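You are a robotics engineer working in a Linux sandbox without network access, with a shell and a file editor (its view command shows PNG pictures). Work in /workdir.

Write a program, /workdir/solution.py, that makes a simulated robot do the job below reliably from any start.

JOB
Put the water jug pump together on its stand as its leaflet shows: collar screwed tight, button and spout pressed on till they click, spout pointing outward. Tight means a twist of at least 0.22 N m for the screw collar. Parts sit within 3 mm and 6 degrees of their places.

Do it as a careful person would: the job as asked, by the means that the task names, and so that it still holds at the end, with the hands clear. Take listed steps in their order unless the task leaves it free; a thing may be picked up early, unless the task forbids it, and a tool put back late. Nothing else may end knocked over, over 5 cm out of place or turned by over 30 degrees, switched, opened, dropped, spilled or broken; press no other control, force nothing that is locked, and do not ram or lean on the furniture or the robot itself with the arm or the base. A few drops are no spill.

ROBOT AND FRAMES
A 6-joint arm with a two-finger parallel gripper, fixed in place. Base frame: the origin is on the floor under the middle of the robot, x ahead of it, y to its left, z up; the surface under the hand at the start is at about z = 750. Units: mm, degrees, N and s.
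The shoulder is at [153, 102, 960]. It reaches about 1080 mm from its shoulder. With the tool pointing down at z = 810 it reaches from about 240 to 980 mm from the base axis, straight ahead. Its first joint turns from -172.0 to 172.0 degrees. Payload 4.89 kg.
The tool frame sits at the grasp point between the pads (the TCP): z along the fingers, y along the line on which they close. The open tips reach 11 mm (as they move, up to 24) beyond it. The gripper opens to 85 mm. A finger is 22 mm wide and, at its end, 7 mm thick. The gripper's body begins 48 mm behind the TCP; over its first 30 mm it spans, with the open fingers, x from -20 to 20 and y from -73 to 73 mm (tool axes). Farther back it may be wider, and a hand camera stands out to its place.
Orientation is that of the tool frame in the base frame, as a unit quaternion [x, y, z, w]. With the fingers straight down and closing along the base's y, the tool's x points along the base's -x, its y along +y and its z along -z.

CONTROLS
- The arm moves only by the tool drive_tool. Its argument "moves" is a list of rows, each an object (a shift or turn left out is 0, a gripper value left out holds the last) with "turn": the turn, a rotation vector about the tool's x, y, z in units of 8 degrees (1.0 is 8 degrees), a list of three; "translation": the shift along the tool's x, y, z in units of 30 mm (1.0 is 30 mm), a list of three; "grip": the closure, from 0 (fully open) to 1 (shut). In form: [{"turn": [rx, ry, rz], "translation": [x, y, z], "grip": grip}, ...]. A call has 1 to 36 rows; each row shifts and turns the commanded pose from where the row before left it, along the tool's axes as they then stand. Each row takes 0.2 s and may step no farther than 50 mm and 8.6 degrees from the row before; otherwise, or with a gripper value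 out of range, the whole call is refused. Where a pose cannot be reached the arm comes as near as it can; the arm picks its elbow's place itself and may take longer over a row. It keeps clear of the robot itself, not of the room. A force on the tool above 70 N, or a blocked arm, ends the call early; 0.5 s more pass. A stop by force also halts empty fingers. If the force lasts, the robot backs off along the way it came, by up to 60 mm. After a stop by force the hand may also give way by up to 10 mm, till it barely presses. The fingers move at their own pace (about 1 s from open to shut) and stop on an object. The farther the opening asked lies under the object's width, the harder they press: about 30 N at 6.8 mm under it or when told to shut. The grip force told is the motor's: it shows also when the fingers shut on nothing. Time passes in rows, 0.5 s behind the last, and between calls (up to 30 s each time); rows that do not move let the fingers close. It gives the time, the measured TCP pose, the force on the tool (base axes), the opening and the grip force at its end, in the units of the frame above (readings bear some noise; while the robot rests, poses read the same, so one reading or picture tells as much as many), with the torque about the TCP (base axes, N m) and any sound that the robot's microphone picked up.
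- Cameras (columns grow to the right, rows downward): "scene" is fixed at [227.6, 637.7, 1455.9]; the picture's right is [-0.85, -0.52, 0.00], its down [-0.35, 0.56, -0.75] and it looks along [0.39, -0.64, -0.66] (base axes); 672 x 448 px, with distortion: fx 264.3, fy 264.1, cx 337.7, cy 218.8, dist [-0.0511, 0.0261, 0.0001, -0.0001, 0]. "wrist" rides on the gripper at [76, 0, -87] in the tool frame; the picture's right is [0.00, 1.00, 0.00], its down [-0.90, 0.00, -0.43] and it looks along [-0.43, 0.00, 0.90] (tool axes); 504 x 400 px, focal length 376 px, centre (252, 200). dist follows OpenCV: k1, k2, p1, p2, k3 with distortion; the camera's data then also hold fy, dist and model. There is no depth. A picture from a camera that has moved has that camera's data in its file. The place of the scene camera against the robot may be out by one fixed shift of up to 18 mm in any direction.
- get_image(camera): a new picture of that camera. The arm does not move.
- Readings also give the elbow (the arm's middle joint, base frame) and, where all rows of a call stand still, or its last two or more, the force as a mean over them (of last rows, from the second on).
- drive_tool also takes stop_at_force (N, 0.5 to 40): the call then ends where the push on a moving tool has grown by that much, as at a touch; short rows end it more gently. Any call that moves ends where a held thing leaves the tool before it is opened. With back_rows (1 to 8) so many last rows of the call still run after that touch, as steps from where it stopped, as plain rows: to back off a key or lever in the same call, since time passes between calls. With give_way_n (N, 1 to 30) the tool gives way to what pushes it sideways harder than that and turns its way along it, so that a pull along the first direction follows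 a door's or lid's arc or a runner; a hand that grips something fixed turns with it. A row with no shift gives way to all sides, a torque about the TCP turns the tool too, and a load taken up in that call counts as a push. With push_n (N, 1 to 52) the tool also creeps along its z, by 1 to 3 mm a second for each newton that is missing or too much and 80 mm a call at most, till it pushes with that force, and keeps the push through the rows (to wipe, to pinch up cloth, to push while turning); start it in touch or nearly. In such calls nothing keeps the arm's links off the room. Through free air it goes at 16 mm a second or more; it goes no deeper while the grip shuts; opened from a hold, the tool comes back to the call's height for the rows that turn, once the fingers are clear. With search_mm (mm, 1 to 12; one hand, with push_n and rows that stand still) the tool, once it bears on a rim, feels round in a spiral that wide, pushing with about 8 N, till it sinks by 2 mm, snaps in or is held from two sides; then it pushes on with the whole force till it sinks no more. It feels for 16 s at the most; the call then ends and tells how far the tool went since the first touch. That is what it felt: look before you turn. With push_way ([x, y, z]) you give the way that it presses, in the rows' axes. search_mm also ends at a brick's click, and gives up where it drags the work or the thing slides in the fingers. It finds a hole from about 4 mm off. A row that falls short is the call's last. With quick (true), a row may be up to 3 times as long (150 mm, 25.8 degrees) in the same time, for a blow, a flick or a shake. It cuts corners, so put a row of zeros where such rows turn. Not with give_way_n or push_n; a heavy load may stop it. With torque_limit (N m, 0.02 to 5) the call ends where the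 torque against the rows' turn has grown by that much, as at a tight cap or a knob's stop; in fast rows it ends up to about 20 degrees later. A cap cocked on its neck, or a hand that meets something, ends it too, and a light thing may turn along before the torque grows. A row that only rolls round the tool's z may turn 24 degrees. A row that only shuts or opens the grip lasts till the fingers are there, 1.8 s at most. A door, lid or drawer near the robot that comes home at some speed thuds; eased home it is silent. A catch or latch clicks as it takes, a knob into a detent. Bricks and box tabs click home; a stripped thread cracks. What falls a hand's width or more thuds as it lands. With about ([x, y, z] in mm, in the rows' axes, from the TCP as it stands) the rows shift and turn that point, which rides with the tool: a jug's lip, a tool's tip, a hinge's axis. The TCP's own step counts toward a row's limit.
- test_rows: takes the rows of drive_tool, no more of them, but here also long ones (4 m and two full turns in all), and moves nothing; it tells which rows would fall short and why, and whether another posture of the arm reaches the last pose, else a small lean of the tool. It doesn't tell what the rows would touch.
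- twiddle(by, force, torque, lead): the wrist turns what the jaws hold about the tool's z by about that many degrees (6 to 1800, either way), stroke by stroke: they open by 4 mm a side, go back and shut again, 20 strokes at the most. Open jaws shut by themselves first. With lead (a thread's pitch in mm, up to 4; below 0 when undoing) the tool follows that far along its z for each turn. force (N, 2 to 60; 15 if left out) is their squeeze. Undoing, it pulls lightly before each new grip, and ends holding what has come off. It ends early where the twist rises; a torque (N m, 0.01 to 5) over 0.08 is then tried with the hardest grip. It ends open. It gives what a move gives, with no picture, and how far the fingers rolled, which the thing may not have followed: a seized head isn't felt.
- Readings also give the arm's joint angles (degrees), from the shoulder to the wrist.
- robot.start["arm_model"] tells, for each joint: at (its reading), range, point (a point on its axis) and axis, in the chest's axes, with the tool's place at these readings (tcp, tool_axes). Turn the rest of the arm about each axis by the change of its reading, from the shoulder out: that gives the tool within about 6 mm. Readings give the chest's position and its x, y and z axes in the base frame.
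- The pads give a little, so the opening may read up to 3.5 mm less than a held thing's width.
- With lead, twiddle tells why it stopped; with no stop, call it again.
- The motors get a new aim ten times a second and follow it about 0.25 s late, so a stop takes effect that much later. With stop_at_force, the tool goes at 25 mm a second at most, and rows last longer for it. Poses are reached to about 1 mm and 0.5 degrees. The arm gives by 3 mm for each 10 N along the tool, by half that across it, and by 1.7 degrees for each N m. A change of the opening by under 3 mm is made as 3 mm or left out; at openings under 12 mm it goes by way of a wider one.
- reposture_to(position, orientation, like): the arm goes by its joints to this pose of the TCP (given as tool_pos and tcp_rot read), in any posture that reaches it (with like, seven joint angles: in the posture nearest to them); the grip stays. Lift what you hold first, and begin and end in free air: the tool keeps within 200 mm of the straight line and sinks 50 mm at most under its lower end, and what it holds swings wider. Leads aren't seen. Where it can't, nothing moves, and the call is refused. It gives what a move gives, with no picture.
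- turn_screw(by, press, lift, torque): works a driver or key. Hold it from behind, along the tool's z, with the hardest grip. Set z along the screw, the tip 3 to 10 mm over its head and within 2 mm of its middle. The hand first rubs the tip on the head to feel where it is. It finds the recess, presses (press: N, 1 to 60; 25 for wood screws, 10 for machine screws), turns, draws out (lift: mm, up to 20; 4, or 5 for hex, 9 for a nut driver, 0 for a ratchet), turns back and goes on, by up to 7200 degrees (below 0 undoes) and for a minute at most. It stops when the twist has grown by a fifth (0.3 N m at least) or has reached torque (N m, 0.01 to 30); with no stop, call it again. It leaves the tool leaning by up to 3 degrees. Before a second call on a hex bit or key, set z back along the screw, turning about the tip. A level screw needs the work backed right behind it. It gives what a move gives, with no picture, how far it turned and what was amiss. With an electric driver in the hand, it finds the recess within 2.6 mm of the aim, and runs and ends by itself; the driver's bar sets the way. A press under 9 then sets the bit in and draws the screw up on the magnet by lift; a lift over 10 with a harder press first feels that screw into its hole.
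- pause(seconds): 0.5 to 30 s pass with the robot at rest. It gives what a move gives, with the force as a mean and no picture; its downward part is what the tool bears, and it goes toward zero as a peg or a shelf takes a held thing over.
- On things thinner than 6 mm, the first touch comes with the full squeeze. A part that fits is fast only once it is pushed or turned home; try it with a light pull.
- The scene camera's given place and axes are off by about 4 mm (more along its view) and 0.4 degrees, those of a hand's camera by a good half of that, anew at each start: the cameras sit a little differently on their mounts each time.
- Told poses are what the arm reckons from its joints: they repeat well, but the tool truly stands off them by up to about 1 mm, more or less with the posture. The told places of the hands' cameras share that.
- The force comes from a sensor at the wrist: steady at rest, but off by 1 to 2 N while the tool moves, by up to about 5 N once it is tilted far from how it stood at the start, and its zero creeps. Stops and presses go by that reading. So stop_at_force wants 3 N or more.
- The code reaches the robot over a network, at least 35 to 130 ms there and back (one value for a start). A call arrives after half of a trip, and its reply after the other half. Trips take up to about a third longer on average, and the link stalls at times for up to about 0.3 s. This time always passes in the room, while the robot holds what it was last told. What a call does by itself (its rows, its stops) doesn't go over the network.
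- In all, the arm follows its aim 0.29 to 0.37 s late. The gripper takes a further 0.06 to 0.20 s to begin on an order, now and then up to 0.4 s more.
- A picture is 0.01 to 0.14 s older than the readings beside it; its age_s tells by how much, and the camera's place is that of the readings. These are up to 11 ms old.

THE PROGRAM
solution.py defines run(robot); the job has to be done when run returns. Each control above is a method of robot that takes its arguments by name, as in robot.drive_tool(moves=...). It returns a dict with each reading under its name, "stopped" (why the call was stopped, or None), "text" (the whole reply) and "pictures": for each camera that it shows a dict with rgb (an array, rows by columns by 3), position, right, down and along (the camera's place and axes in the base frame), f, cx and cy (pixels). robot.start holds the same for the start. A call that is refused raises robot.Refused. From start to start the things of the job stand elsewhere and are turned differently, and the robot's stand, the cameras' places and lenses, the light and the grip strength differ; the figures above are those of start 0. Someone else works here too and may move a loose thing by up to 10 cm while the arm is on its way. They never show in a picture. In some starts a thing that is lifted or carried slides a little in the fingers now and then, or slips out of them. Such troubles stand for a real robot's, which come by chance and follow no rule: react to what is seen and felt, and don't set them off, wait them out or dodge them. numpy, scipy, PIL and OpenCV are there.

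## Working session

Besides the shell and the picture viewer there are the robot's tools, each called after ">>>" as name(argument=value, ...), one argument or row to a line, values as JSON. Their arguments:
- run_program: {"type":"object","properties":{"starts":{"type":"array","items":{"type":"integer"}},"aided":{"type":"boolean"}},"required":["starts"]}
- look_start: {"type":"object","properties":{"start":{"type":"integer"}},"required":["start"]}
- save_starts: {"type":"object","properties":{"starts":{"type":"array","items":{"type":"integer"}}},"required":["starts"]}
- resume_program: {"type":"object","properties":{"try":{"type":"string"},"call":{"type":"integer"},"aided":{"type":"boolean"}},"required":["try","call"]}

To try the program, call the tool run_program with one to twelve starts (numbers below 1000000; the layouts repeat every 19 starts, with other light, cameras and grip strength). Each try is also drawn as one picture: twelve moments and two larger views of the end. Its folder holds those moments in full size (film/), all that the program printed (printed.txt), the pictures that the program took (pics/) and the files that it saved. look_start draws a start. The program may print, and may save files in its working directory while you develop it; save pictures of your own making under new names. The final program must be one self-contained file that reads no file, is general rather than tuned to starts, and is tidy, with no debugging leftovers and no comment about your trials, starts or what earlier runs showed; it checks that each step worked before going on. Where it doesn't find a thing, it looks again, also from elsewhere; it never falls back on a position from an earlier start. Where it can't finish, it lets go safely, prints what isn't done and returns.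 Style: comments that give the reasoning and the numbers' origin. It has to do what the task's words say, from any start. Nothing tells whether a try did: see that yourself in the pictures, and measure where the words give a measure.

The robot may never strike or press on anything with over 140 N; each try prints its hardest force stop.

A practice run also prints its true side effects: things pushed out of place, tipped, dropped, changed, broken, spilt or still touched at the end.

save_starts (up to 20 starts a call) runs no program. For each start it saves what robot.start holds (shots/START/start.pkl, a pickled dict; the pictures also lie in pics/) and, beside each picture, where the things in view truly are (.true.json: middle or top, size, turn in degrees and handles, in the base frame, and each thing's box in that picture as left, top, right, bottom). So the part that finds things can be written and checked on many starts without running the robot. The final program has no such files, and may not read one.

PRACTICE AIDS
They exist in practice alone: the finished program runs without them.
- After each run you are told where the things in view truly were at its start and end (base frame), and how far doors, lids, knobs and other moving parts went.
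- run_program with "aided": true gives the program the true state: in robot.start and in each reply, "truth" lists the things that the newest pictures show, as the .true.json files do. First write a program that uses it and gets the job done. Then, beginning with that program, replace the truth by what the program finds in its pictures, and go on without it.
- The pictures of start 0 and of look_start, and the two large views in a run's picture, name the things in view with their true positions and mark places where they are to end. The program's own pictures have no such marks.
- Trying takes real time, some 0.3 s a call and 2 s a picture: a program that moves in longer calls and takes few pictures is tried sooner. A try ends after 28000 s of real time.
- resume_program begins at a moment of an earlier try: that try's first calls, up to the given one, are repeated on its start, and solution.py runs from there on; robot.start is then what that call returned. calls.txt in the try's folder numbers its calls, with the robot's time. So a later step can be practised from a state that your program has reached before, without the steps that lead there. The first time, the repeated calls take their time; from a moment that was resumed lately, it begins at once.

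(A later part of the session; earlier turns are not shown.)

```bash
cd /workdir && cat src/i_job.py
```

```text
# ---------------------------------------------------------------------------
# The job.
# ---------------------------------------------------------------------------
TIGHT = 0.42  # N m; about twice what is asked, as the reading scatters by 0.05
SEATED = 2.4  # a part is down if it stands less than this above its seat: the task's 3 mm less the measuring error
PUSHES = (12, 18, 24, 30, 38, 46, 52)  # N; rising to the most that the arm gives, so as to use no more than is needed


class Job:
    def __init__(self, robot):
        self.arm = Arm(robot)
        self.bench = None
        self.grip = None  # what is in the fingers
        self.screwed = False
        self.last_seen = {}  # for a part that has gone astray, a point to look at first

    # ----- getting about -----

    def check_grip(self):
        """The squeeze may fail for a moment. The part then falls, or is caught again in some other pose."""
        arm, bench, grip = self.arm, self.bench, self.grip
        if grip and ("left the tool" in str(arm.reply["stopped"]) or not arm.squeezes or abs(arm.gap - grip.width) > 4):
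            arm.drive([{}] * 5)
            if arm.squeezes:
                grip.width = arm.gap
                raise Trouble(f"the {grip.part.name} slid in the fingers")
            arm.open_to(grip.width + 3)
            self.grip, goal = None, bench.goal(grip.part)
            self.last_seen[grip.part] = np.array([*arm.tcp[:2, 3], TABLE + 30])
            if norm((arm.tcp @ grip.held - goal)[:2, 3]) < 25:  # it may have fallen into place, so look there first
                bench.seated[grip.part] = inv(bench.stand) @ goal
            raise Trouble(f"the {grip.part.name} slipped out of the fingers")

    def go(self, *path, **options):
        """A move that should meet nothing."""
        arrived = self.arm.move(*path, **{"step": 30 if self.grip else 45, **options})
        self.check_grip()
        if not arrived:
            raise Trouble(f"a move ended early ({self.arm.reply['stopped'] or 'out of reach'})")

    def feel(self, goal, step=3):
        """Goes slowly till it touches or is there; gives the distance that was left.
        The stop comes 0.3 s late, which adds about 5 N for each mm of step."""
        self.arm.move(goal, step=step, stop_at_force=4)
        self.check_grip()
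        return norm((goal - self.arm.tcp)[:3, 3])

    def travel(self, goal):
        """Up, across and down. A part is carried low, in case it slips; the empty hand clears every loose
        part. The pump is given a wide berth, since someone may shift the stand by 10 cm."""
        arm, bench = self.arm, self.bench
        terrain = bench.terrain()
        if bench.stand is not None:
            disc = grid(*[np.arange(-110, 111, 2)] * 2)
            terrain.add(disc[norm(disc) <= 110] + [*bench.stand[:2, 3], bench.crest() - 8])
        all_known = self.grip and len(bench.loose) + len(bench.seated) + 1 >= len(PARTS)
        path = route(terrain, arm.aim, goal, arm.gap, self.grip.points if self.grip else np.zeros((0, 3)),
                     TABLE + (30 if all_known else 115))
        for leg in (path[:1], path[1:], [goal]):
            if not alike(arm.aim, leg[-1], 1, 1):
                self.go(*leg)

    def look_at(self, point, distance, turn=0):
        self.travel(sight(self.bench.terrain(), self.arm.mount, point, distance, turn))
        if not self.grip and self.arm.gap < FULL_GAP - 4:
            self.arm.open_to(FULL_GAP)
        return self.arm.look()

    def look_round(self, point, distance=190):
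        """Two views of a point, 110 degrees apart; the one nearer to the hand's present turn first."""
        first = 55 if posture(self.arm.aim, lenient=True)[0][3] < 0 else -40
        return [self.look_at(point, distance, turn) for turn in (first, -first)]

    # ----- finding things -----

    def find_leaflet(self):
        """Looks round from high up until the leaflet shows, and then straight at it to make sure."""
        arm = self.arm
        bearing = outward(arm.aim[:3, 3])
        open_air = Terrain(upright(spin(EZ * bearing) @ [1100, 0, TABLE], bearing - 90), [])

        def glance(ahead, towards):
            wrist = SHOULDER + spin(EZ * bearing) @ [ahead, 0, 290]
            tcp = pose(wrist, spin(EZ * towards) @ spin(-EY * 43) @ DOWN) @ pose(EZ * HAND)
            self.go(*route(open_air, arm.aim, tcp, arm.gap, np.zeros((0, 3)), TABLE))
            return arm.look()

        for ahead, aside in [(ahead, aside) for ahead in (400, 470) for aside in (0, 45, -45, 90, -90)]:
            with suppress(Trouble):
                view = glance(ahead, bearing + aside)
                match = find_leaflet(view)
                if match.share > 0.3:
                    second = glance(ahead, heading((match.place - view.camera)[:3, 3]) + 5)
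                    match = fit(LEAFLET, [view, second], best([match, find_leaflet(second)]).place, FLAT)
                    if match.share > SURE and has_prints(second, match.place):
                        return match.place
        raise Trouble("the leaflet is not in sight")

    def survey(self, pattern=0):
        """Two rows of views over the table; each pattern looks from other places."""
        shift, turn = ((0, 0), (60, 35), (-60, -35))[pattern % 3]
        points = [(x + shift, -375 - abs(shift), 0) for x in range(-400, 401, 200)]
        points += [(x - shift, -150, 0) for x in range(380, -381, -190)]
        views = []
        for point in apply(self.bench.leaflet, points):
            try:
                views.append(self.look_at(point, 390, turn))
            except Trouble:
                self.check_grip()
        return views

    def explore(self):
        """Finds everything on the table, and where the camera truly sits on the hand."""
        arm = self.arm
        bench = self.bench = Bench(self.find_leaflet())
        views = self.survey()
        bench.stand = bench.find_stand(views).place
        for _ in range(4):
            close = [self.look_at(bench.stand[:3, 3] + 50 * EZ, 300)]
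            bench.stand = bench.find_stand(close).place
            close += [self.look_at(bench.stand[:3, 3] + 50 * EZ, 190, turn) for turn in (-65, 0, 65)]
            share, stand, mount = calibrate(close, bench.stand, arm.told_mount)
            if share > 0.6:  # four views that agree reach 0.7 or more
                break
        else:
            raise Trouble("the stand is not in sight")
        bench.stand, arm.mount = stand, mount
        for view in views:
            view.mount_at(mount)
        bench.leaflet = fit(LEAFLET, views, bench.leaflet, FLAT).place
        bench.find_boards(views)
        bench.find_parts(views)

    def find_stand(self, views, others=()):
        """Keeps track of the stand: in these views, else from higher up, else in a survey. Gives how far it has gone."""
        bench = self.bench
        with suppress(Trouble):
            return bench.follow_stand(views, others)
        view = self.look_at(bench.stand[:3, 3] + 60 * EZ, 350)
        try:
            bench.follow_stand([view], self.load(view))
        except Trouble:
            match = bench.find_stand(self.survey())
            if match.share < SURE:
                raise
            bench.stand = match.place
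        return np.inf

    def locate(self, part):
        """Finds a loose part and gives two close views of it. If it is not where it was, it is
        looked for from higher up, and then all over the table."""
        bench = self.bench
        for attempt in range(5):
            if part in bench.loose:
                middle = self.last_seen[part] = apply(bench.loose[part], part.shape.middle)
                views = self.look_round(middle)
                match = bench.turned(part, views, bench.judge(part, views, bench.loose.pop(part)))
                match = best([match, bench.find(part, views, [middle])])
                if match.share > SURE:
                    bench.loose[part] = match.place
                    del self.last_seen[part]
                    return views
            views = self.look_round(self.last_seen.pop(part), 340) if part in self.last_seen else self.survey(attempt)
            match = bench.find(part, views)
            if match.share > 0.24:  # worth a closer look
                bench.loose[part] = match.place
        raise Trouble(f"the {part.name} is not in sight")

    # ----- taking, bringing and letting go -----

    def load(self, view):
        return [(self.grip.part.shape, view.tool @ self.grip.held)] if self.grip else []

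    def take(self, part):
        """Closes the fingers on a loose part, after a last look from just above it."""
        arm, bench = self.arm, self.bench
        views = self.locate(part)
        terrain, goal = bench.terrain(part), bench.goal(part)
        _, grip, tcp, opening = grasp(part, bench.loose[part], goal, terrain)
        for _ in range(3):
            if grip is None:
                break
            arm.open_to(opening)
            self.travel(tcp @ pose(-EZ * STAND_OFF))
            view = arm.look()
            alone = bench.judge(part, [view], bench.loose[part], spread=(1, 1, 1, 2, 2, 2), reaches=(4, 2, 2))
            together = bench.judge(part, views + [view], bench.loose[part])
            if min(alone.share, together.share) < 0.8 * SURE:
                raise Trouble(f"the {part.name} is no longer where it was")
            bench.loose[part], planned = together.place, (tcp, opening)
            _, grip, tcp, opening = grasp(part, together.place, goal, terrain, near=arm.aim)
            if grip and alike(tcp, planned[0], 10, 17):
                break
        if grip is None:
            self.drag(part)
            raise Trouble(f"the {part.name} was hemmed in")
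        if abs(opening - planned[1]) > 3:
            arm.open_to(opening)
        self.go(tcp @ pose(-EZ * (STAND_OFF - 10)))
        if self.feel(tcp) > 3:
            self.go(arm.aim @ pose(-EZ * STAND_OFF), step=15)
            raise Trouble(f"the fingers met something on their way to the {part.name}")
        arm.open_to(grip.width - 8)  # the full squeeze
        if abs(arm.gap - grip.width) > 4 or not arm.squeezes:
            arm.open_to(opening)
            self.go(arm.aim @ pose(-EZ * STAND_OFF), step=15)
            raise Trouble(f"the fingers did not close on the {part.name}")
        del bench.loose[part]
        landed = (inv(arm.tcp) @ tcp)[:3, 3] * [1, 0, 1]  # along y the closing fingers have centred it
        own_turn = heading((inv(tcp @ grip.held) @ together.place)[:3, 0])
        self.grip = Grip(part, pose(landed) @ grip.held @ upright((0, 0, 0), own_turn), arm.gap)

    def drag(self, part):
        """Draws a part 40 mm towards open table, with the shut finger tips resting on it."""
        arm, terrain = self.arm, self.bench.terrain(part)
        skin = apply(self.bench.loose[part], part.shape.skin)
        top = skin[(skin[:, 2] - 0.3 * norm((skin - skin.mean(0))[:, :2])).argmax()]  # high, and near its middle
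        shift = min((spin(EZ * turn) @ [40, 0, 0] for turn in range(0, 360, 15)),
                    key=lambda shift: sum(terrain.height(skin + share * shift, side).mean()
                                          for share, side in ((0.3, 2), (1, 8), (1, 20))))
        for lean, roll in product((0, 20, -20), (0, 45, -45, 90, -90)):
            tcp = pose(top, attitude(outward(top), lean, 0, roll)) @ pose(-EZ * tip_reach(0))
            if max(hand_lack(terrain, pose(share * shift) @ tcp, 0) for share in (0, 1)) < 0 and strain(terrain, tcp) < np.inf:
                arm.open_to(0)
                self.travel(raised(tcp, 12))
                self.feel(raised(tcp, -3), 1)
                arm.move(pose(shift) @ arm.aim, step=2, push_n=3)
                self.go(raised(arm.aim, 30), step=10)
                return

    def regard(self):
        """Measures how the held part sits in the fingers; gives the view, or None if that does not show."""
        view = self.arm.look()
        held = in_fingers(self.grip, view, self.bench.things())
        self.grip.sag = 40 * (held is None)
        if held is None:
            return None
        self.grip.held = held
        return view

    def release(self):
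        """Lets go and backs off along the fingers; gives the part's place."""
        arm, grip = self.arm, self.grip
        place, self.grip = arm.tcp @ grip.held, None
        self.bench.loose[grip.part] = place
        arm.open_to(grip.width + RELEASE)
        self.go(arm.aim @ pose(-EZ * STAND_OFF), step=12)
        return place

    def set_down(self):
        """Puts what is held on a free patch of the table, feeling its way down till the part or the hand is there."""
        tcp = parking(self.grip, self.bench, self.arm.aim)
        self.travel(raised(tcp, 35))
        self.feel(raised(tcp, hand_lack(self.bench.terrain(), tcp, self.grip.width + RELEASE)), 1.5)
        self.release()

    def line_up(self, part, high):
        """Brings the held part over its goal, either above the whole pump or just above where it enters, and measures
        there how it sits in the fingers and where the stand is. Tells whether it is in line; None if it can't be."""
        def plan():
            terrain = bench.terrain()
            way = delivery(self.grip, bench.goal(part, 0), terrain, arm.aim)
            if way:
                points = apply(way[1], self.grip.points)
                entry = max(terrain.lack(points, 4), way[2]) + 6
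                return way[1], max(entry, bench.crest() + 14 - points[:, 2].min()) if high else entry

        arm, bench = self.arm, self.bench
        before = plan()
        if before is None:
            return None
        if high:
            self.travel(raised(*before))
        elif self.feel(raised(*before)) > 2:
            return False
        view = self.regard()
        if view is None:
            return None
        if self.find_stand([view], self.load(view)) > 3:
            return False
        after = plan()
        return after and alike(before[0], after[0], 4, 4)

    def lower(self, part):
        """Goes from the part's first host straight down to its last. Where it catches on a rim,
        it tries again from points all round, 1.3 and then 2.4 mm off. Tells whether it got there."""
        arm, bench = self.arm, self.bench
        ways = [delivery(self.grip, bench.goal(part, host), bench.terrain(), arm.aim) for host in (0, -1)]
        if None in ways:
            return False
        (_, first, _), (_, tcp, lift) = ways
        top = raised(first, arm.aim[2, 3] - first[2, 3])
        end = raised(tcp, lift + 1 if lift > 1 else -8)
        self.go(top)
        for shift in [(0, 0, 0)] + [spin(EZ * turn) @ EX * off for off in (1.3, 2.4) for turn in (0, 180, 60, 240, 120, 300)]:
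            if any(shift):
                back = raised(arm.aim, 3)
                self.go(back, pose(shift) @ between(top, end, (top[2, 3] - back[2, 3]) / (top[2, 3] - end[2, 3])))
            self.feel(end, 1)
            if arm.tcp[2, 3] - tcp[2, 3] < lift + 3.5 + part.doubt:
                return lift > 1 or bool(arm.reply["stopped"])  # with nothing under it, it has missed
        return False

    def insert(self, part):
        """Brings the held part onto its goal; tells whether it could."""
        tries = 0
        for _ in range(7):
            ready = self.line_up(part, high=True) and self.line_up(part, high=False)
            if ready and self.lower(part):
                return True
            tries += bool(ready)
            if ready is None or tries == 2:
                break
            self.go(raised(self.arm.aim, 10), step=5)
        return False

    # ----- checking and driving home -----

    def inspect(self, part):
        """Looks at a part that has been put on. Gives how far it stands above its seat, or None if it is not in line."""
        bench = self.bench
        if part in bench.loose:
            turn = heading((inv(bench.stand) @ bench.loose.pop(part))[:3, 0])
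            bench.seated[part] = inv(bench.stand) @ bench.goal(part) @ upright((0, 0, 0), turn)
        for _ in range(3):
            views = self.look_round(apply(bench.stand @ part.seat, part.shape.middle))
            if self.find_stand(views) < 3:
                break
        # Little of a seated part shows, so it is taken to stand upright unless a lean fits plainly better.
        start = bench.stand @ upright(bench.seated[part][:3, 3], heading(bench.seated[part][:3, 0]))
        match = best(bench.judge(part, views, raised(start, up), spread=(2, 2, 3, 0.03, 0.03, 12), reaches=(6, 4, 2, 2))
                     for up in (0, 4, 8, 13, -4))
        leaning = bench.turned(part, views, bench.judge(part, views, match.place if match.count else start))
        if leaning.merit > (1.2 if part.shape.round else 1.05) * match.merit + 0.1:
            match = leaning
        place = inv(bench.stand) @ (match.place if match.share > SURE else start)
        aside = norm(apply(inv(part.seat) @ place, part.shape.middle * EZ)[:2])
        askew = tilt_of(place) > 7 or part is body and abs(heading(place[:3, 0])) > 6
        if match.share < SURE or askew or aside > 4.5 or place[2, 3] < part.seat[2, 3] - 4.5:
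            del bench.seated[part]
            bench.loose[part] = bench.stand @ place
            return None
        bench.seated[part] = place
        for host in {body, bellows} & set(bench.seated) - {part}:
            match = fit(host.shape, views, bench.stand @ bench.seated[host], (1, 1, 0.5, 0.5, 0.5, 2),
                        reaches=(4, 2, 2), others=bench.pump(host))
            if match.share > SURE:
                bench.seated[host] = inv(bench.stand) @ match.place
        return place[2, 3] - part.seat[2, 3]

    def reach_over(self, tcp, gap):
        """Goes with the empty hand to a pose given in the stand's frame, checking on the way that the stand has stayed."""
        arm, bench = self.arm, self.bench
        for _ in range(4):
            goal = bench.stand @ tcp
            self.travel(raised(goal, max(bench.crest() + 14 + tip_reach(0) - goal[2, 3], 14)))
            if self.find_stand([arm.look()]) < 3:
                arm.open_to(gap)
                return bench.stand @ tcp
        raise Trouble("the stand does not stay")

    def over(self, part, height, roll):
        """A pose in the stand's frame with the fingers pointing down the axis of a seated part."""
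        point = self.bench.stand @ [*apply(self.bench.seated[part], part.shape.middle * EZ)[:2], height, 1]
        turret = posture(pose(point[:3], DOWN), lenient=True)[0][0]
        return inv(self.bench.stand) @ pose(point[:3], attitude(turret, 0, 0, roll))

    def press(self, part, forces=()):
        """Sets the finger tips on a seated part and pushes; gives how far above its seat they then feel it."""
        arm = self.arm
        height = part.seat[2, 3] + part.shape.skin[:, 2].max() + tip_reach(part.straddle)
        home = self.reach_over(self.over(part, height, 0), part.straddle)
        self.go(raised(home, max(self.bench.seated[part][2, 3] - part.seat[2, 3], part.proud) + 8), step=15)
        self.feel(raised(home, -4), 1)
        if forces:
            self.push(forces)
            self.go(raised(arm.aim, 4))
            self.feel(raised(home, -4), 1)
        high = arm.tcp[2, 3] - home[2, 3]
        self.bench.seated[part][2, 3] = part.seat[2, 3] + high
        self.go(raised(arm.aim, 30), step=10)
        return high

    def push(self, forces):
        """Pushes along the fingers with one force after the other, until it clicks."""
        floor = self.arm.tcp[2, 3] - 30  # what gives way farther than that has nothing under it
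        for force in forces:
            if not self.arm.clicked and self.arm.tcp[2, 3] > floor:
                self.arm.drive([{}] * 6, push_n=force)
        self.arm.drive([{}] * 6, push_n=1)  # lets the arm spring back

    def screw(self):
        """Turns the collar down in half turns, following its thread with a light push, and then tightens it
        in small steps. The tips stay 9 mm above the collar's seat, so that the palm clears the bellows."""
        arm, bench = self.arm, self.bench
        start = self.reach_over(self.over(collar, collar.seat[2, 3] + 9 + tip_reach(58), -100), 72)
        if self.feel(start) > 3:
            self.go(raised(arm.aim, 80), step=15)
            raise Trouble("the fingers met something on their way to the collar")
        twist = 0
        for _ in range(10):  # the thread has two and a half turns
            idle = arm.torque
            arm.open_to(50)
            if not 55 < arm.gap < 62:
                break
            self.screwed = True
            if not arm.roll(180, 36, push_n=4, torque_limit=0.15):
                for _ in range(20):
                    arm.roll(1.5, 1)
                    twist = arm.torque - idle
                    if twist > TIGHT:
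                        break
            if twist > TIGHT:
                # The body has 2.5 degrees of play each way in the fork; turning back by that and by
                # what the arm has given (1.7 degrees for each N m) leaves the outlet in the middle.
                arm.roll(-2.5 - 1.7 * twist, 2)
                break
            arm.open_to(72)
            back = -posture(arm.aim, lenient=True)[0][3] - 100
            self.go(raised(arm.aim, start[2, 3] - arm.aim[2, 3]))
            arm.roll(back, int(abs(back) / 20) + 1)
            self.go(start)
        arm.open_to(72)
        self.go(raised(arm.aim, 80), step=15)
        return twist > TIGHT

    # ----- the steps -----

    @property
    def fast(self):
        """Whether the part in work may be locked to the pump, so that lifting it would lift the pump."""
        return self.screwed or self.arm.clicked

    def put_on(self, part):
        """Takes a loose part and lets it go in its place; tells whether it could."""
        if not self.grip:
            self.take(part)
            self.go(raised(self.arm.aim, 22), step=6)
        if not (self.regard() and self.insert(part)):
            self.set_down()
            return False
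        if part is spout:
            self.push_spout()
        self.release()
        return True

    def push_spout(self):
        """Pushes the spout home if it points outward and is held straight above its shoulder, on which the tips bear."""
        held = self.grip.held
        outward_to = heading((inv(self.bench.stand) @ self.arm.tcp @ held)[:3, 0])
        if abs(outward_to) < 4 and held[2, 2] < -0.96 and norm(held[:2, 3]) < 12 and held[2, 3] > tip_reach(0) + 27:
            self.push(PUSHES)

    def correct_spout(self):
        """Takes the spout where it stands in the outlet, turns it outward and pushes it home."""
        arm, bench = self.arm, self.bench
        bench.loose[spout] = bench.stand @ bench.seated.pop(spout)
        self.take(spout)
        place = arm.aim @ self.grip.held
        self.go(*[between(place, pose(place[:3, 3], bench.stand[:3, :3]), k / 12) @ inv(self.grip.held) for k in range(1, 13)])
        self.push_spout()
        self.release()
        self.inspect(spout)

    def fit(self, part):
        """One try at a step of the leaflet, from whatever state the last one left; tells whether it is done."""
        arm, bench = self.arm, self.bench
        if self.fast and self.grip:
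            self.release()
        if not (self.fast or part in bench.seated or self.put_on(part)):
            return False
        high = self.inspect(part)
        if high is None:
            return False
        if part is collar:
            return self.screw() and self.press(collar) < SEATED
        if part is button:
            high = self.press(button, PUSHES)
        elif part is spout:
            if not arm.clicked or abs(heading(bench.seated[spout][:3, 0])) > 4:
                self.correct_spout()
                return False
        elif part is spring:
            high -= part.doubt
        elif high > SEATED:
            high = self.press(part, (10,))
        if high < SEATED and (arm.clicked or not part.proud):
            return True
        if not self.fast:
            bench.loose[part] = bench.stand @ bench.seated.pop(part)
        return False

    def step(self, part):
        self.screwed = self.arm.clicked = False
        return self.retry(lambda: self.fit(part), 10)

    def retry(self, step, tries):
        for _ in range(tries):
            try:
                if step() is not False:
                    return True
            except (Trouble, self.arm.robot.Refused) as trouble:
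                print("Trying again:", trouble)
        return False

    def leave(self):
        """Puts down what is still held and takes the hand well away from the pump."""
        if self.grip:
            self.retry(self.release if self.fast else self.set_down, 2)
        if self.bench and self.bench.stand is not None:
            self.retry(lambda: self.travel(sight(self.bench.terrain(), self.arm.mount, self.bench.stand[:3, 3], 480, 0)), 2)


def run(robot):
    job, left = Job(robot), list(PARTS)
    if job.retry(job.explore, 3):
        while left and job.step(left[0]):
            left.pop(0)
    job.leave()
    print("Not done: " + ", ".join(part.name for part in left) if left else "The pump is together.")
```

```bash
cd /workdir && cat src/a_geom.py src/c_parts.py src/d_hand.py src/h_arm.py
```

```text
import re
from contextlib import suppress
from functools import cached_property, lru_cache
from itertools import product

import cv2
import numpy as np
from scipy.spatial import cKDTree
from scipy.spatial.transform import Rotation

# ---------------------------------------------------------------------------
# Poses are 4 x 4 matrices; lengths in mm, angles in degrees.
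# ---------------------------------------------------------------------------
EX, EY, EZ = np.eye(3)
TABLE = 750.0  # height of the work surface, as the task gives it


def pose(at=(0, 0, 0), turn=None):
    m = np.eye(4)
    m[:3, 3] = at
    if turn is not None:
        m[:3, :3] = turn
    return m


def spin(vector):
    return cv2.Rodrigues(np.radians(np.asarray(vector, float)))[0]


def turn_of(matrix):
    return Rotation.from_matrix(matrix[:3, :3]).as_rotvec(degrees=True)


def inv(m):
    return pose(-m[:3, :3].T @ m[:3, 3], m[:3, :3].T)


def apply(m, points):
    return np.asarray(points, float) @ m[:3, :3].T + m[:3, 3]


def norm(v):
    return np.linalg.norm(v, axis=-1)


def unit(v):
    return v / np.maximum(norm(v), 1e-9)[..., None]


def wrap(angle):
    return (angle + 180.0) % 360.0 - 180.0


def heading(v):
    return float(np.degrees(np.arctan2(v[1], v[0])))


def angle_between(a, b):
    return float(np.degrees(np.arctan2(norm(np.cross(a, b)), a @ b)))


def swing(a, b):
    """The shortest turn that takes direction a to direction b."""
    return spin(unit(np.cross(a, b)) * angle_between(a, b))


def tilt_of(m):
    return angle_between(m[:3, 2], EZ)


def upright(at, yaw=0.0):
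    return pose(at, spin(EZ * yaw))



def raised(m, by):
    return pose(EZ * by) @ m


def grid(xs, ys, zs=(0,)):
    return np.stack(np.meshgrid(xs, ys, zs, indexing="ij"), -1).reshape(-1, 3).astype(float)

# ---------------------------------------------------------------------------
# The things of the job. Sizes were measured in close pictures, to about 0.2 mm.
# Each part's z runs up its axis from its foot; x points to the pump's outlet.
# ---------------------------------------------------------------------------
def bar(half_width, z0, z1):
    return [(-half_width, z0), (half_width, z0), (half_width, z1), (-half_width, z1)]


def coil():
    """Nine right-hand turns, of which the first and the last lie nearly flat."""
    turns = np.arange(0, 9, 1 / 32)
    z = np.interp(turns, [0, 1, 8, 9], [0.7, 1.9, 63.1, 64.3])
    return np.c_[13.5 * np.cos(2 * np.pi * turns), 13.5 * np.sin(2 * np.pi * turns), z]


PRONG = [(19.1, 24), (19.1, 80), (10.8, 80), (7.85, 75.4), (7.85, 58)]
FOLDS = 13.1 + 8.1 * np.arange(5)


def printed(*corners):
    """A closed outline on the leaflet's face, from points (across, up the face)."""
    return np.array([(x, -97 + 0.483 * s, 5 + 0.875 * s) for x, s in corners + corners[:1]])


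# The leaflet is an A3 tent card, x to its right, y to its back. It bears three dark pictures of the stand.
PRINTS = [printed((-172, 243), (-106, 226), (-130, 190), (-197, 207)), printed((29, 60), (94, 46), (72, 12), (9, 27)),
          printed((107, 77), (186, 77), (186, 15), (107, 15))]
LEAFLET = (Shape().prism([(-97, 0), (96, 0), (46.5, 265), (-97, 5)], -210, 210)
           .lines(*PRINTS[0]).lines(*PRINTS[1]).lines(*PRINTS[2]))
BOARD = Shape().prism(bar(100, 0, 8), -100, 100)
# The two boards carry a holder each: its place on the board, and its shape.
HOLDERS = [(at, Shape().lathe([(6.5, 8), (13.8, 8), (13.8, top), (6.5, top)], [(13.8, top), (6.5, top), (13.8, 8)]))
           for at, top in (((-54, 49, 0), 40), ((-2, 54, 0), 28))]
STAND = (Shape()
         .lathe([(20.5, 24), (27.7, 24), (27.7, 62.4), (26, 65.2), (21.2, 65.2), (20.5, 62)],
                [(26, 65.2), (21.2, 65.2), (27.7, 62.4), (27.7, 24)])
         .prism(PRONG + [(-y, z) for y, z in PRONG[::-1]], 36.3, 48.5)
         .prism(bar(75, 0, 23.2), -79.8, 110.2))
BUNG = Shape().lathe([(8.8, 0), (18.3, 0), (19.8, 7.9), (26.8, 7.9), (26.8, 16), (8.8, 16)],
                     [(26.8, 16), (8.8, 16), (26.8, 7.9), (18.3, 0), (8.8, 0)])
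BODY = (Shape()
        .lathe([(28.7, 0), (32.2, 0), (32.2, 29.4), (30.3, 34.9), (24.7, 34.9), (24.7, 45), (25.2, 46), (25.2, 57),
                (22.8, 57), (22.8, 34), (8, 34), (6.5, 32), (6.5, 28), (28.7, 28)],
               [(25.2, 57), (22.8, 57), (32.2, 0), (28.7, 0), (30.3, 34.9), (24.7, 34.9), (6.5, 32)])
        .lathe([(0, 17.7), (9.4, 17.7), (9.4, 40.8), (6.6, 40.8), (6.6, 22), (0, 22)],
               [(9.4, 40.8), (6.6, 40.8), (9.4, 17.7)], at=(64.8, 0, 0))
        .prism(bar(6.7, 18.4, 25.8), 32, 56))
RISER = Shape().lathe([(0, 0), (5.2, 0), (6, 3), (6, 45.6), (11.1, 45.6), (11.1, 48.6), (6, 48.6), (6, 66), (5, 68), (0, 68)],
                      [(3.6, 68), (11.1, 48.6), (11.1, 45.6), (5.2, 0)])
RING = Shape().lathe([(6.35, 0), (11.1, 0), (11.1, 14), (6.35, 14)], [(11.1, 14), (6.35, 14), (11.1, 0), (6.35, 0)])
SPRING = Shape().wire(coil())
BELLOWS = Shape().lathe([(18.9, 0), (19.3, 0), (21.3, 2), (21.3, 6), (24.6, 6), (24.6, 9), (17.6, 9)]
                        + [corner for z in FOLDS for corner in ((20.6, z), (17.6, z + 4))]
                        + [(17.6, 51), (18.9, 51), (18.9, 53.8), (4.9, 53.8), (4.9, 62.5), (4, 64), (0, 64),
                           (0, 49), (15.5, 49), (15.5, 3)],
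                        [(19.1, 0), (24.6, 6), (24.6, 9), (18.9, 51), (18.9, 53.8), (3.8, 64)] + [(20.6, z) for z in FOLDS])
COLLAR = Shape(rough=0.6).lathe([(26.8, 0), (28.95, 0), (28.95, 20), (21.1, 20), (21.1, 18), (26.8, 18)],
                                [(28.95, 20), (21.1, 20), (28.95, 0), (26.8, 0)])
BUTTON = Shape().lathe([(0, 0), (24.6, 0), (24.6, 14.8), (23, 16.3), (12, 18.3), (0, 19)], [(24.6, 0), (24.5, 14.8), (5.2, 0)])
SPOUT = (Shape()
         .lathe([(0, 0), (3.3, 0), (4.8, 2.3), (4.8, 12), (9, 12), (9, 32.1), (0, 32.1)], [(9, 12), (9, 32.1), (3.3, 0)])
         .pipe([(x, 0, z) for x, z in ((0, 32.1), (0, 60.4), (1, 66.1), (4, 71), (8.5, 74.6), (14, 76.3), (50, 81),
                                       (55.3, 80.7), (60.1, 78.7), (64, 75.1), (66.4, 70.5), (70.7, 57.4))], 5.1))


class Part:
    """One loose part.
    seat: where its foot ends up, in the stand's frame.
    hosts: the parts that guide it there, first to last.
    pinches: heights on its axis, or points, to grip it at, best first.
    drop: from how high it finds its own way to the seat.
    proud: how far above the seat it rests until it is screwed or pressed home.
    straddle: the opening at which the finger tips bear on its top.
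    tip: the lean from which it falls back onto its foot; 0.7 of the angle at which it would balance.
    beds: for a part that is not round, the directions in it that can point down when it lies at rest.
    doubt: how far its height may be misjudged; a coil looks much the same half a pitch higher and half a turn round."""

    def __init__(self, name, shape, colour, seat, hosts, pinches, drop, tip, proud=0, straddle=0, beds=(),
                 reversible=False, doubt=0):
        self.name, self.shape, self.colour, self.seat, self.hosts = name, shape, colour, pose(seat), hosts
        self.pinches = [pinch * EZ if np.isscalar(pinch) else pinch for pinch in pinches]
        self.drop, self.tip, self.proud = drop, tip, proud
        self.straddle, self.reversible, self.doubt = straddle, reversible, doubt
        self.beds = [unit(np.array(bed, float)) for bed in beds or ((0, 0, -1), (1, 0, 0))]
        # Orientations to try in a search, some 22 degrees apart: a fit finds its way from half of that.
        if shape.round:
            self.rests = [spin(EZ * yaw) @ spin(EY * tilt) for tilt in np.arange(0, 91 if reversible else 181, 22.5)
                          for yaw in np.linspace(0, 360, max(1, round(16 * np.sin(np.radians(tilt)))), endpoint=False)]
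        else:
            self.rests = [spin(EZ * yaw) @ swing(bed, -EZ) for bed in self.beds for yaw in range(0, 360, 12)]


GREY, YELLOW, BLUE, RED = (10, 10, 9), (180, 138, 42), (45, 85, 130), (175, 60, 48)
bung = Part("neck bung", BUNG, YELLOW, (0, 0, 57), (), (9, 12), 6.5, 55, straddle=30)
body = Part("pump body", BODY, BLUE, (0, 0, 43), (), (41, 47, 15), 8, 30, straddle=42,
            beds=((0, 0, -1), (0.36, 0.93, 0), (0.36, -0.93, 0), (0.01, 0, 1)))
riser = Part("riser tube", RISER, GREY, (0, 0, 32), (body,), (55, 59, 63), 32, 0)
ring = Part("valve ring", RING, RED, (0, 0, 81), (riser,), (11, 8), 17.5, 35, straddle=15, reversible=True)
spring = Part("pump spring", SPRING, GREY, (0, 0, 78), (ring,), (33, 42, 51), 12, 10, reversible=True, doubt=4.5)
bellows = Part("pump bellows", BELLOWS, GREY, (0, 0, 94), (spring, body), (24, 34, 44), 6, 15)
collar = Part("screw collar", COLLAR, BLUE, (0, 0, 87), (bellows, body), (8, 12), 3, 50, proud=8, straddle=46)
button = Part("press button", BUTTON, RED, (0, 0, 148), (bellows,), (7, 10), 3, 52, proud=1.5)
spout = Part("pump spout", SPOUT, GREY, (64.8, 0, 72.5), (body,), (37.2, 46, 53, 24, (32, 0, 78.6)), 6, 0, proud=1.5,
             beds=((0, 0, -1), (0, 1, 0), (0, -1, 0)))
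PARTS = [bung, body, riser, ring, spring, bellows, collar, button, spout]  # the leaflet's steps 2 to 10


# ---------------------------------------------------------------------------
# The robot's own shape and reach.
# ---------------------------------------------------------------------------
DOWN = np.diag([-1.0, 1.0, -1.0])  # fingers down, camera towards the robot
FULL_GAP = 85.3
SHOULDER = np.array([60.0, 0.0, 960.0])  # where the first two joint axes cross (arm_model)
UPPER_ARM, FOREARM, SIDE_STEP, WRIST, HAND = 425.0, 392.0, 133.9, 100.0, 242.0  # link lengths (arm_model)


def tip_reach(gap):
    """How far the tips reach beyond the TCP: they swing on 55 mm links, 24 mm out when shut, 11 when open."""
    return 24.2 - 55 + np.sqrt(55 ** 2 - (gap / 2 - 7) ** 2)


def hand_boxes(gap):
    """The hand as boxes in the tool frame: low corners, high corners, and the room each wants round it.
    The sizes are the data sheet's and those seen in pictures. The two pads come first, the camera last."""
    tip, y = tip_reach(gap), gap / 2
    finger = [(11, y, y + 7.5, tip - 38, tip, 0.5),
              (8, y + 7, y + 16, tip - 20, tip - 8, 0.5),
              (9, y + 7, y + 23, tip - 38, tip - 20, 1),
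              (19, max(7, y - 1), y + 32, tip - 52, tip - 38, 1),
              (20, max(7, y / 2 + 3), min(y + 44, 73), -50, tip - 52, 1)]
    boxes = [(-x, min(s * y0, s * y1), z0, x, max(s * y0, s * y1), z1, room)
             for x, y0, y1, z0, z1, room in finger for s in (1, -1)]
    boxes += [(-20, -73, -90, 20, 73, -48, 1),
              (-39, -45, -195, 39, 45, -78, 3),
              (-62, -18, -140, -39, 18, -80, 3),
              (39, -26, -135, 110, 26, -70, 4)]
    boxes = np.array(boxes, float)
    return boxes[:, :3], boxes[:, 3:6], boxes[:, 6]


def posture(tcp, lenient=False):
    """For a tool pose: the angles of turret, pitch, side tilt and roll, and points along the wrist and
    forearm. Unless lenient, None where the arm, elbow up, does not get there with some travel to spare."""
    along = tcp[:3, 2]
    wrist = tcp[:3, 3] - HAND * along - SHOULDER
    turret = heading(wrist) - np.degrees(np.arcsin(SIDE_STEP / max(norm(wrist[:2]), SIDE_STEP)))
    out = np.array([np.cos(np.radians(turret)), np.sin(np.radians(turret)), 0])
    side = np.array([-out[1], out[0], 0])
    link = unit(np.cross(along, side))
    end = wrist - WRIST * link - SIDE_STEP * side
    span = norm(end)
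    reach = (span ** 2 + UPPER_ARM ** 2 - FOREARM ** 2) / (2 * span)
    elbow = (reach * end + np.sqrt(max(UPPER_ARM ** 2 - reach ** 2, 0)) * np.cross(end, side)) / span
    roll = heading((-link @ tcp[:3, 0], link @ tcp[:3, 1]))
    tilt = np.degrees(np.arcsin(along @ side))
    # Tilted by over 45 degrees towards the forearm, the camera meets it; the robot's mast stands behind it on the right.
    if not lenient and not (230 < span < UPPER_ARM + FOREARM - 8 and abs(roll) < 168 and -44 < tilt < 68
                            and norm(wrist[:2]) > 200 and end @ out > 60 and elbow @ out > (-80 if turret > 15 else -230)):
        return None
    points = [wrist + 30 * along, wrist - 20 * along, wrist - WRIST * link + 10 * side,
              end + 60 * side, end, 0.75 * end + 0.25 * elbow, 0.5 * (end + elbow)]
    return np.array([turret, heading((link @ out, link[2])), tilt, roll]), SHOULDER + np.array(points)


def attitude(turret, pitch, tilt, roll):
    """The tool's orientation from the angles of posture()."""
    return spin(EZ * turret) @ spin(-EY * pitch) @ spin(EX * tilt) @ DOWN @ spin(EZ * roll)


def outward(point):
    """The heading from the robot's turret to a point."""
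    return heading(point - SHOULDER)


# ---------------------------------------------------------------------------
# The arm.
# ---------------------------------------------------------------------------
def between(a, b, share):
    return pose(a[:3, 3] + share * (b[:3, 3] - a[:3, 3]), a[:3, :3] @ spin(share * turn_of(inv(a) @ b)))


def alike(a, b, shift, turn):
    return norm((a - b)[:3, 3]) < shift and norm(turn_of(inv(a) @ b)) < turn


class Arm:
    def __init__(self, robot):
        self.robot, self.reply = robot, robot.start
        self.aim = self.tcp  # rows count from the commanded pose, so it is tracked here
        self.clicked = False
        self.told_mount = self.mount = inv(self.tcp) @ camera_of(robot.start["pictures"]["wrist"])

    @property
    def tcp(self):
        return pose(self.reply["tool_pos"], Rotation.from_quat(self.reply["tcp_rot"]).as_matrix())

    @property
    def gap(self):
        return self.reply["finger_gap"]

    @property
    def squeezes(self):
        return self.reply["gripper_force"] > 6

    @property
    def torque(self):
        """About the vertical; above 0 the hand meets resistance to a turn that tightens."""
        return self.reply["ft_torque"][2]

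    def look(self):
        return View(self.robot.get_image(camera="wrist")["pictures"]["wrist"], self.gap, self.told_mount, self.mount)

    def drive(self, rows, **options):
        """Runs the rows; tells whether they ran to their end and the tool got there."""
        self.reply = self.robot.drive_tool(moves=rows, **options)
        self.clicked |= bool(re.search(r"heard:.*(snap|click)", self.reply["text"]))
        for row in rows:
            self.aim = self.aim @ pose(np.multiply(row.get("translation", [0, 0, 0]), 30),
                                       spin(np.multiply(row.get("turn", [0, 0, 0]), 8)))
        arrived = not self.reply["stopped"] and ("push_n" in options or alike(self.aim, self.tcp, 6, 3))
        # Landings scatter by 0.3 mm, so the tracked pose is only eased towards them, unless it is plainly off.
        self.aim = between(self.aim, self.tcp, 0.25) if arrived and alike(self.aim, self.tcp, 1.5, 0.7) else self.tcp
        return arrived

    def move(self, *path, step=45.0, **options):
        """Goes through the poses in straight lines, by at most step mm and 8 degrees a row."""
        rows, last = [], self.aim
        for start, goal in zip((self.aim, *path), path):
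            count = int(max(norm((goal - start)[:3, 3]) / step, norm(turn_of(inv(start) @ goal)) / 8.2)) + 1
            for now in (between(start, goal, (i + 1) / count) for i in range(count)):
                change, last = inv(last) @ now, now
                rows.append({"translation": (change[:3, 3] / 30).tolist(), "turn": (turn_of(change) / 8).tolist()})
        return all(self.drive(rows[i:i + 36], **options) for i in range(0, len(rows), 36))

    def roll(self, angle, count, **options):
        return self.drive([{"turn": [0, 0, angle / count / 8]}] * count, **options)

    def open_to(self, gap):
        self.drive([{"grip": float(np.clip(1 - gap / FULL_GAP, 0, 1))}])
```

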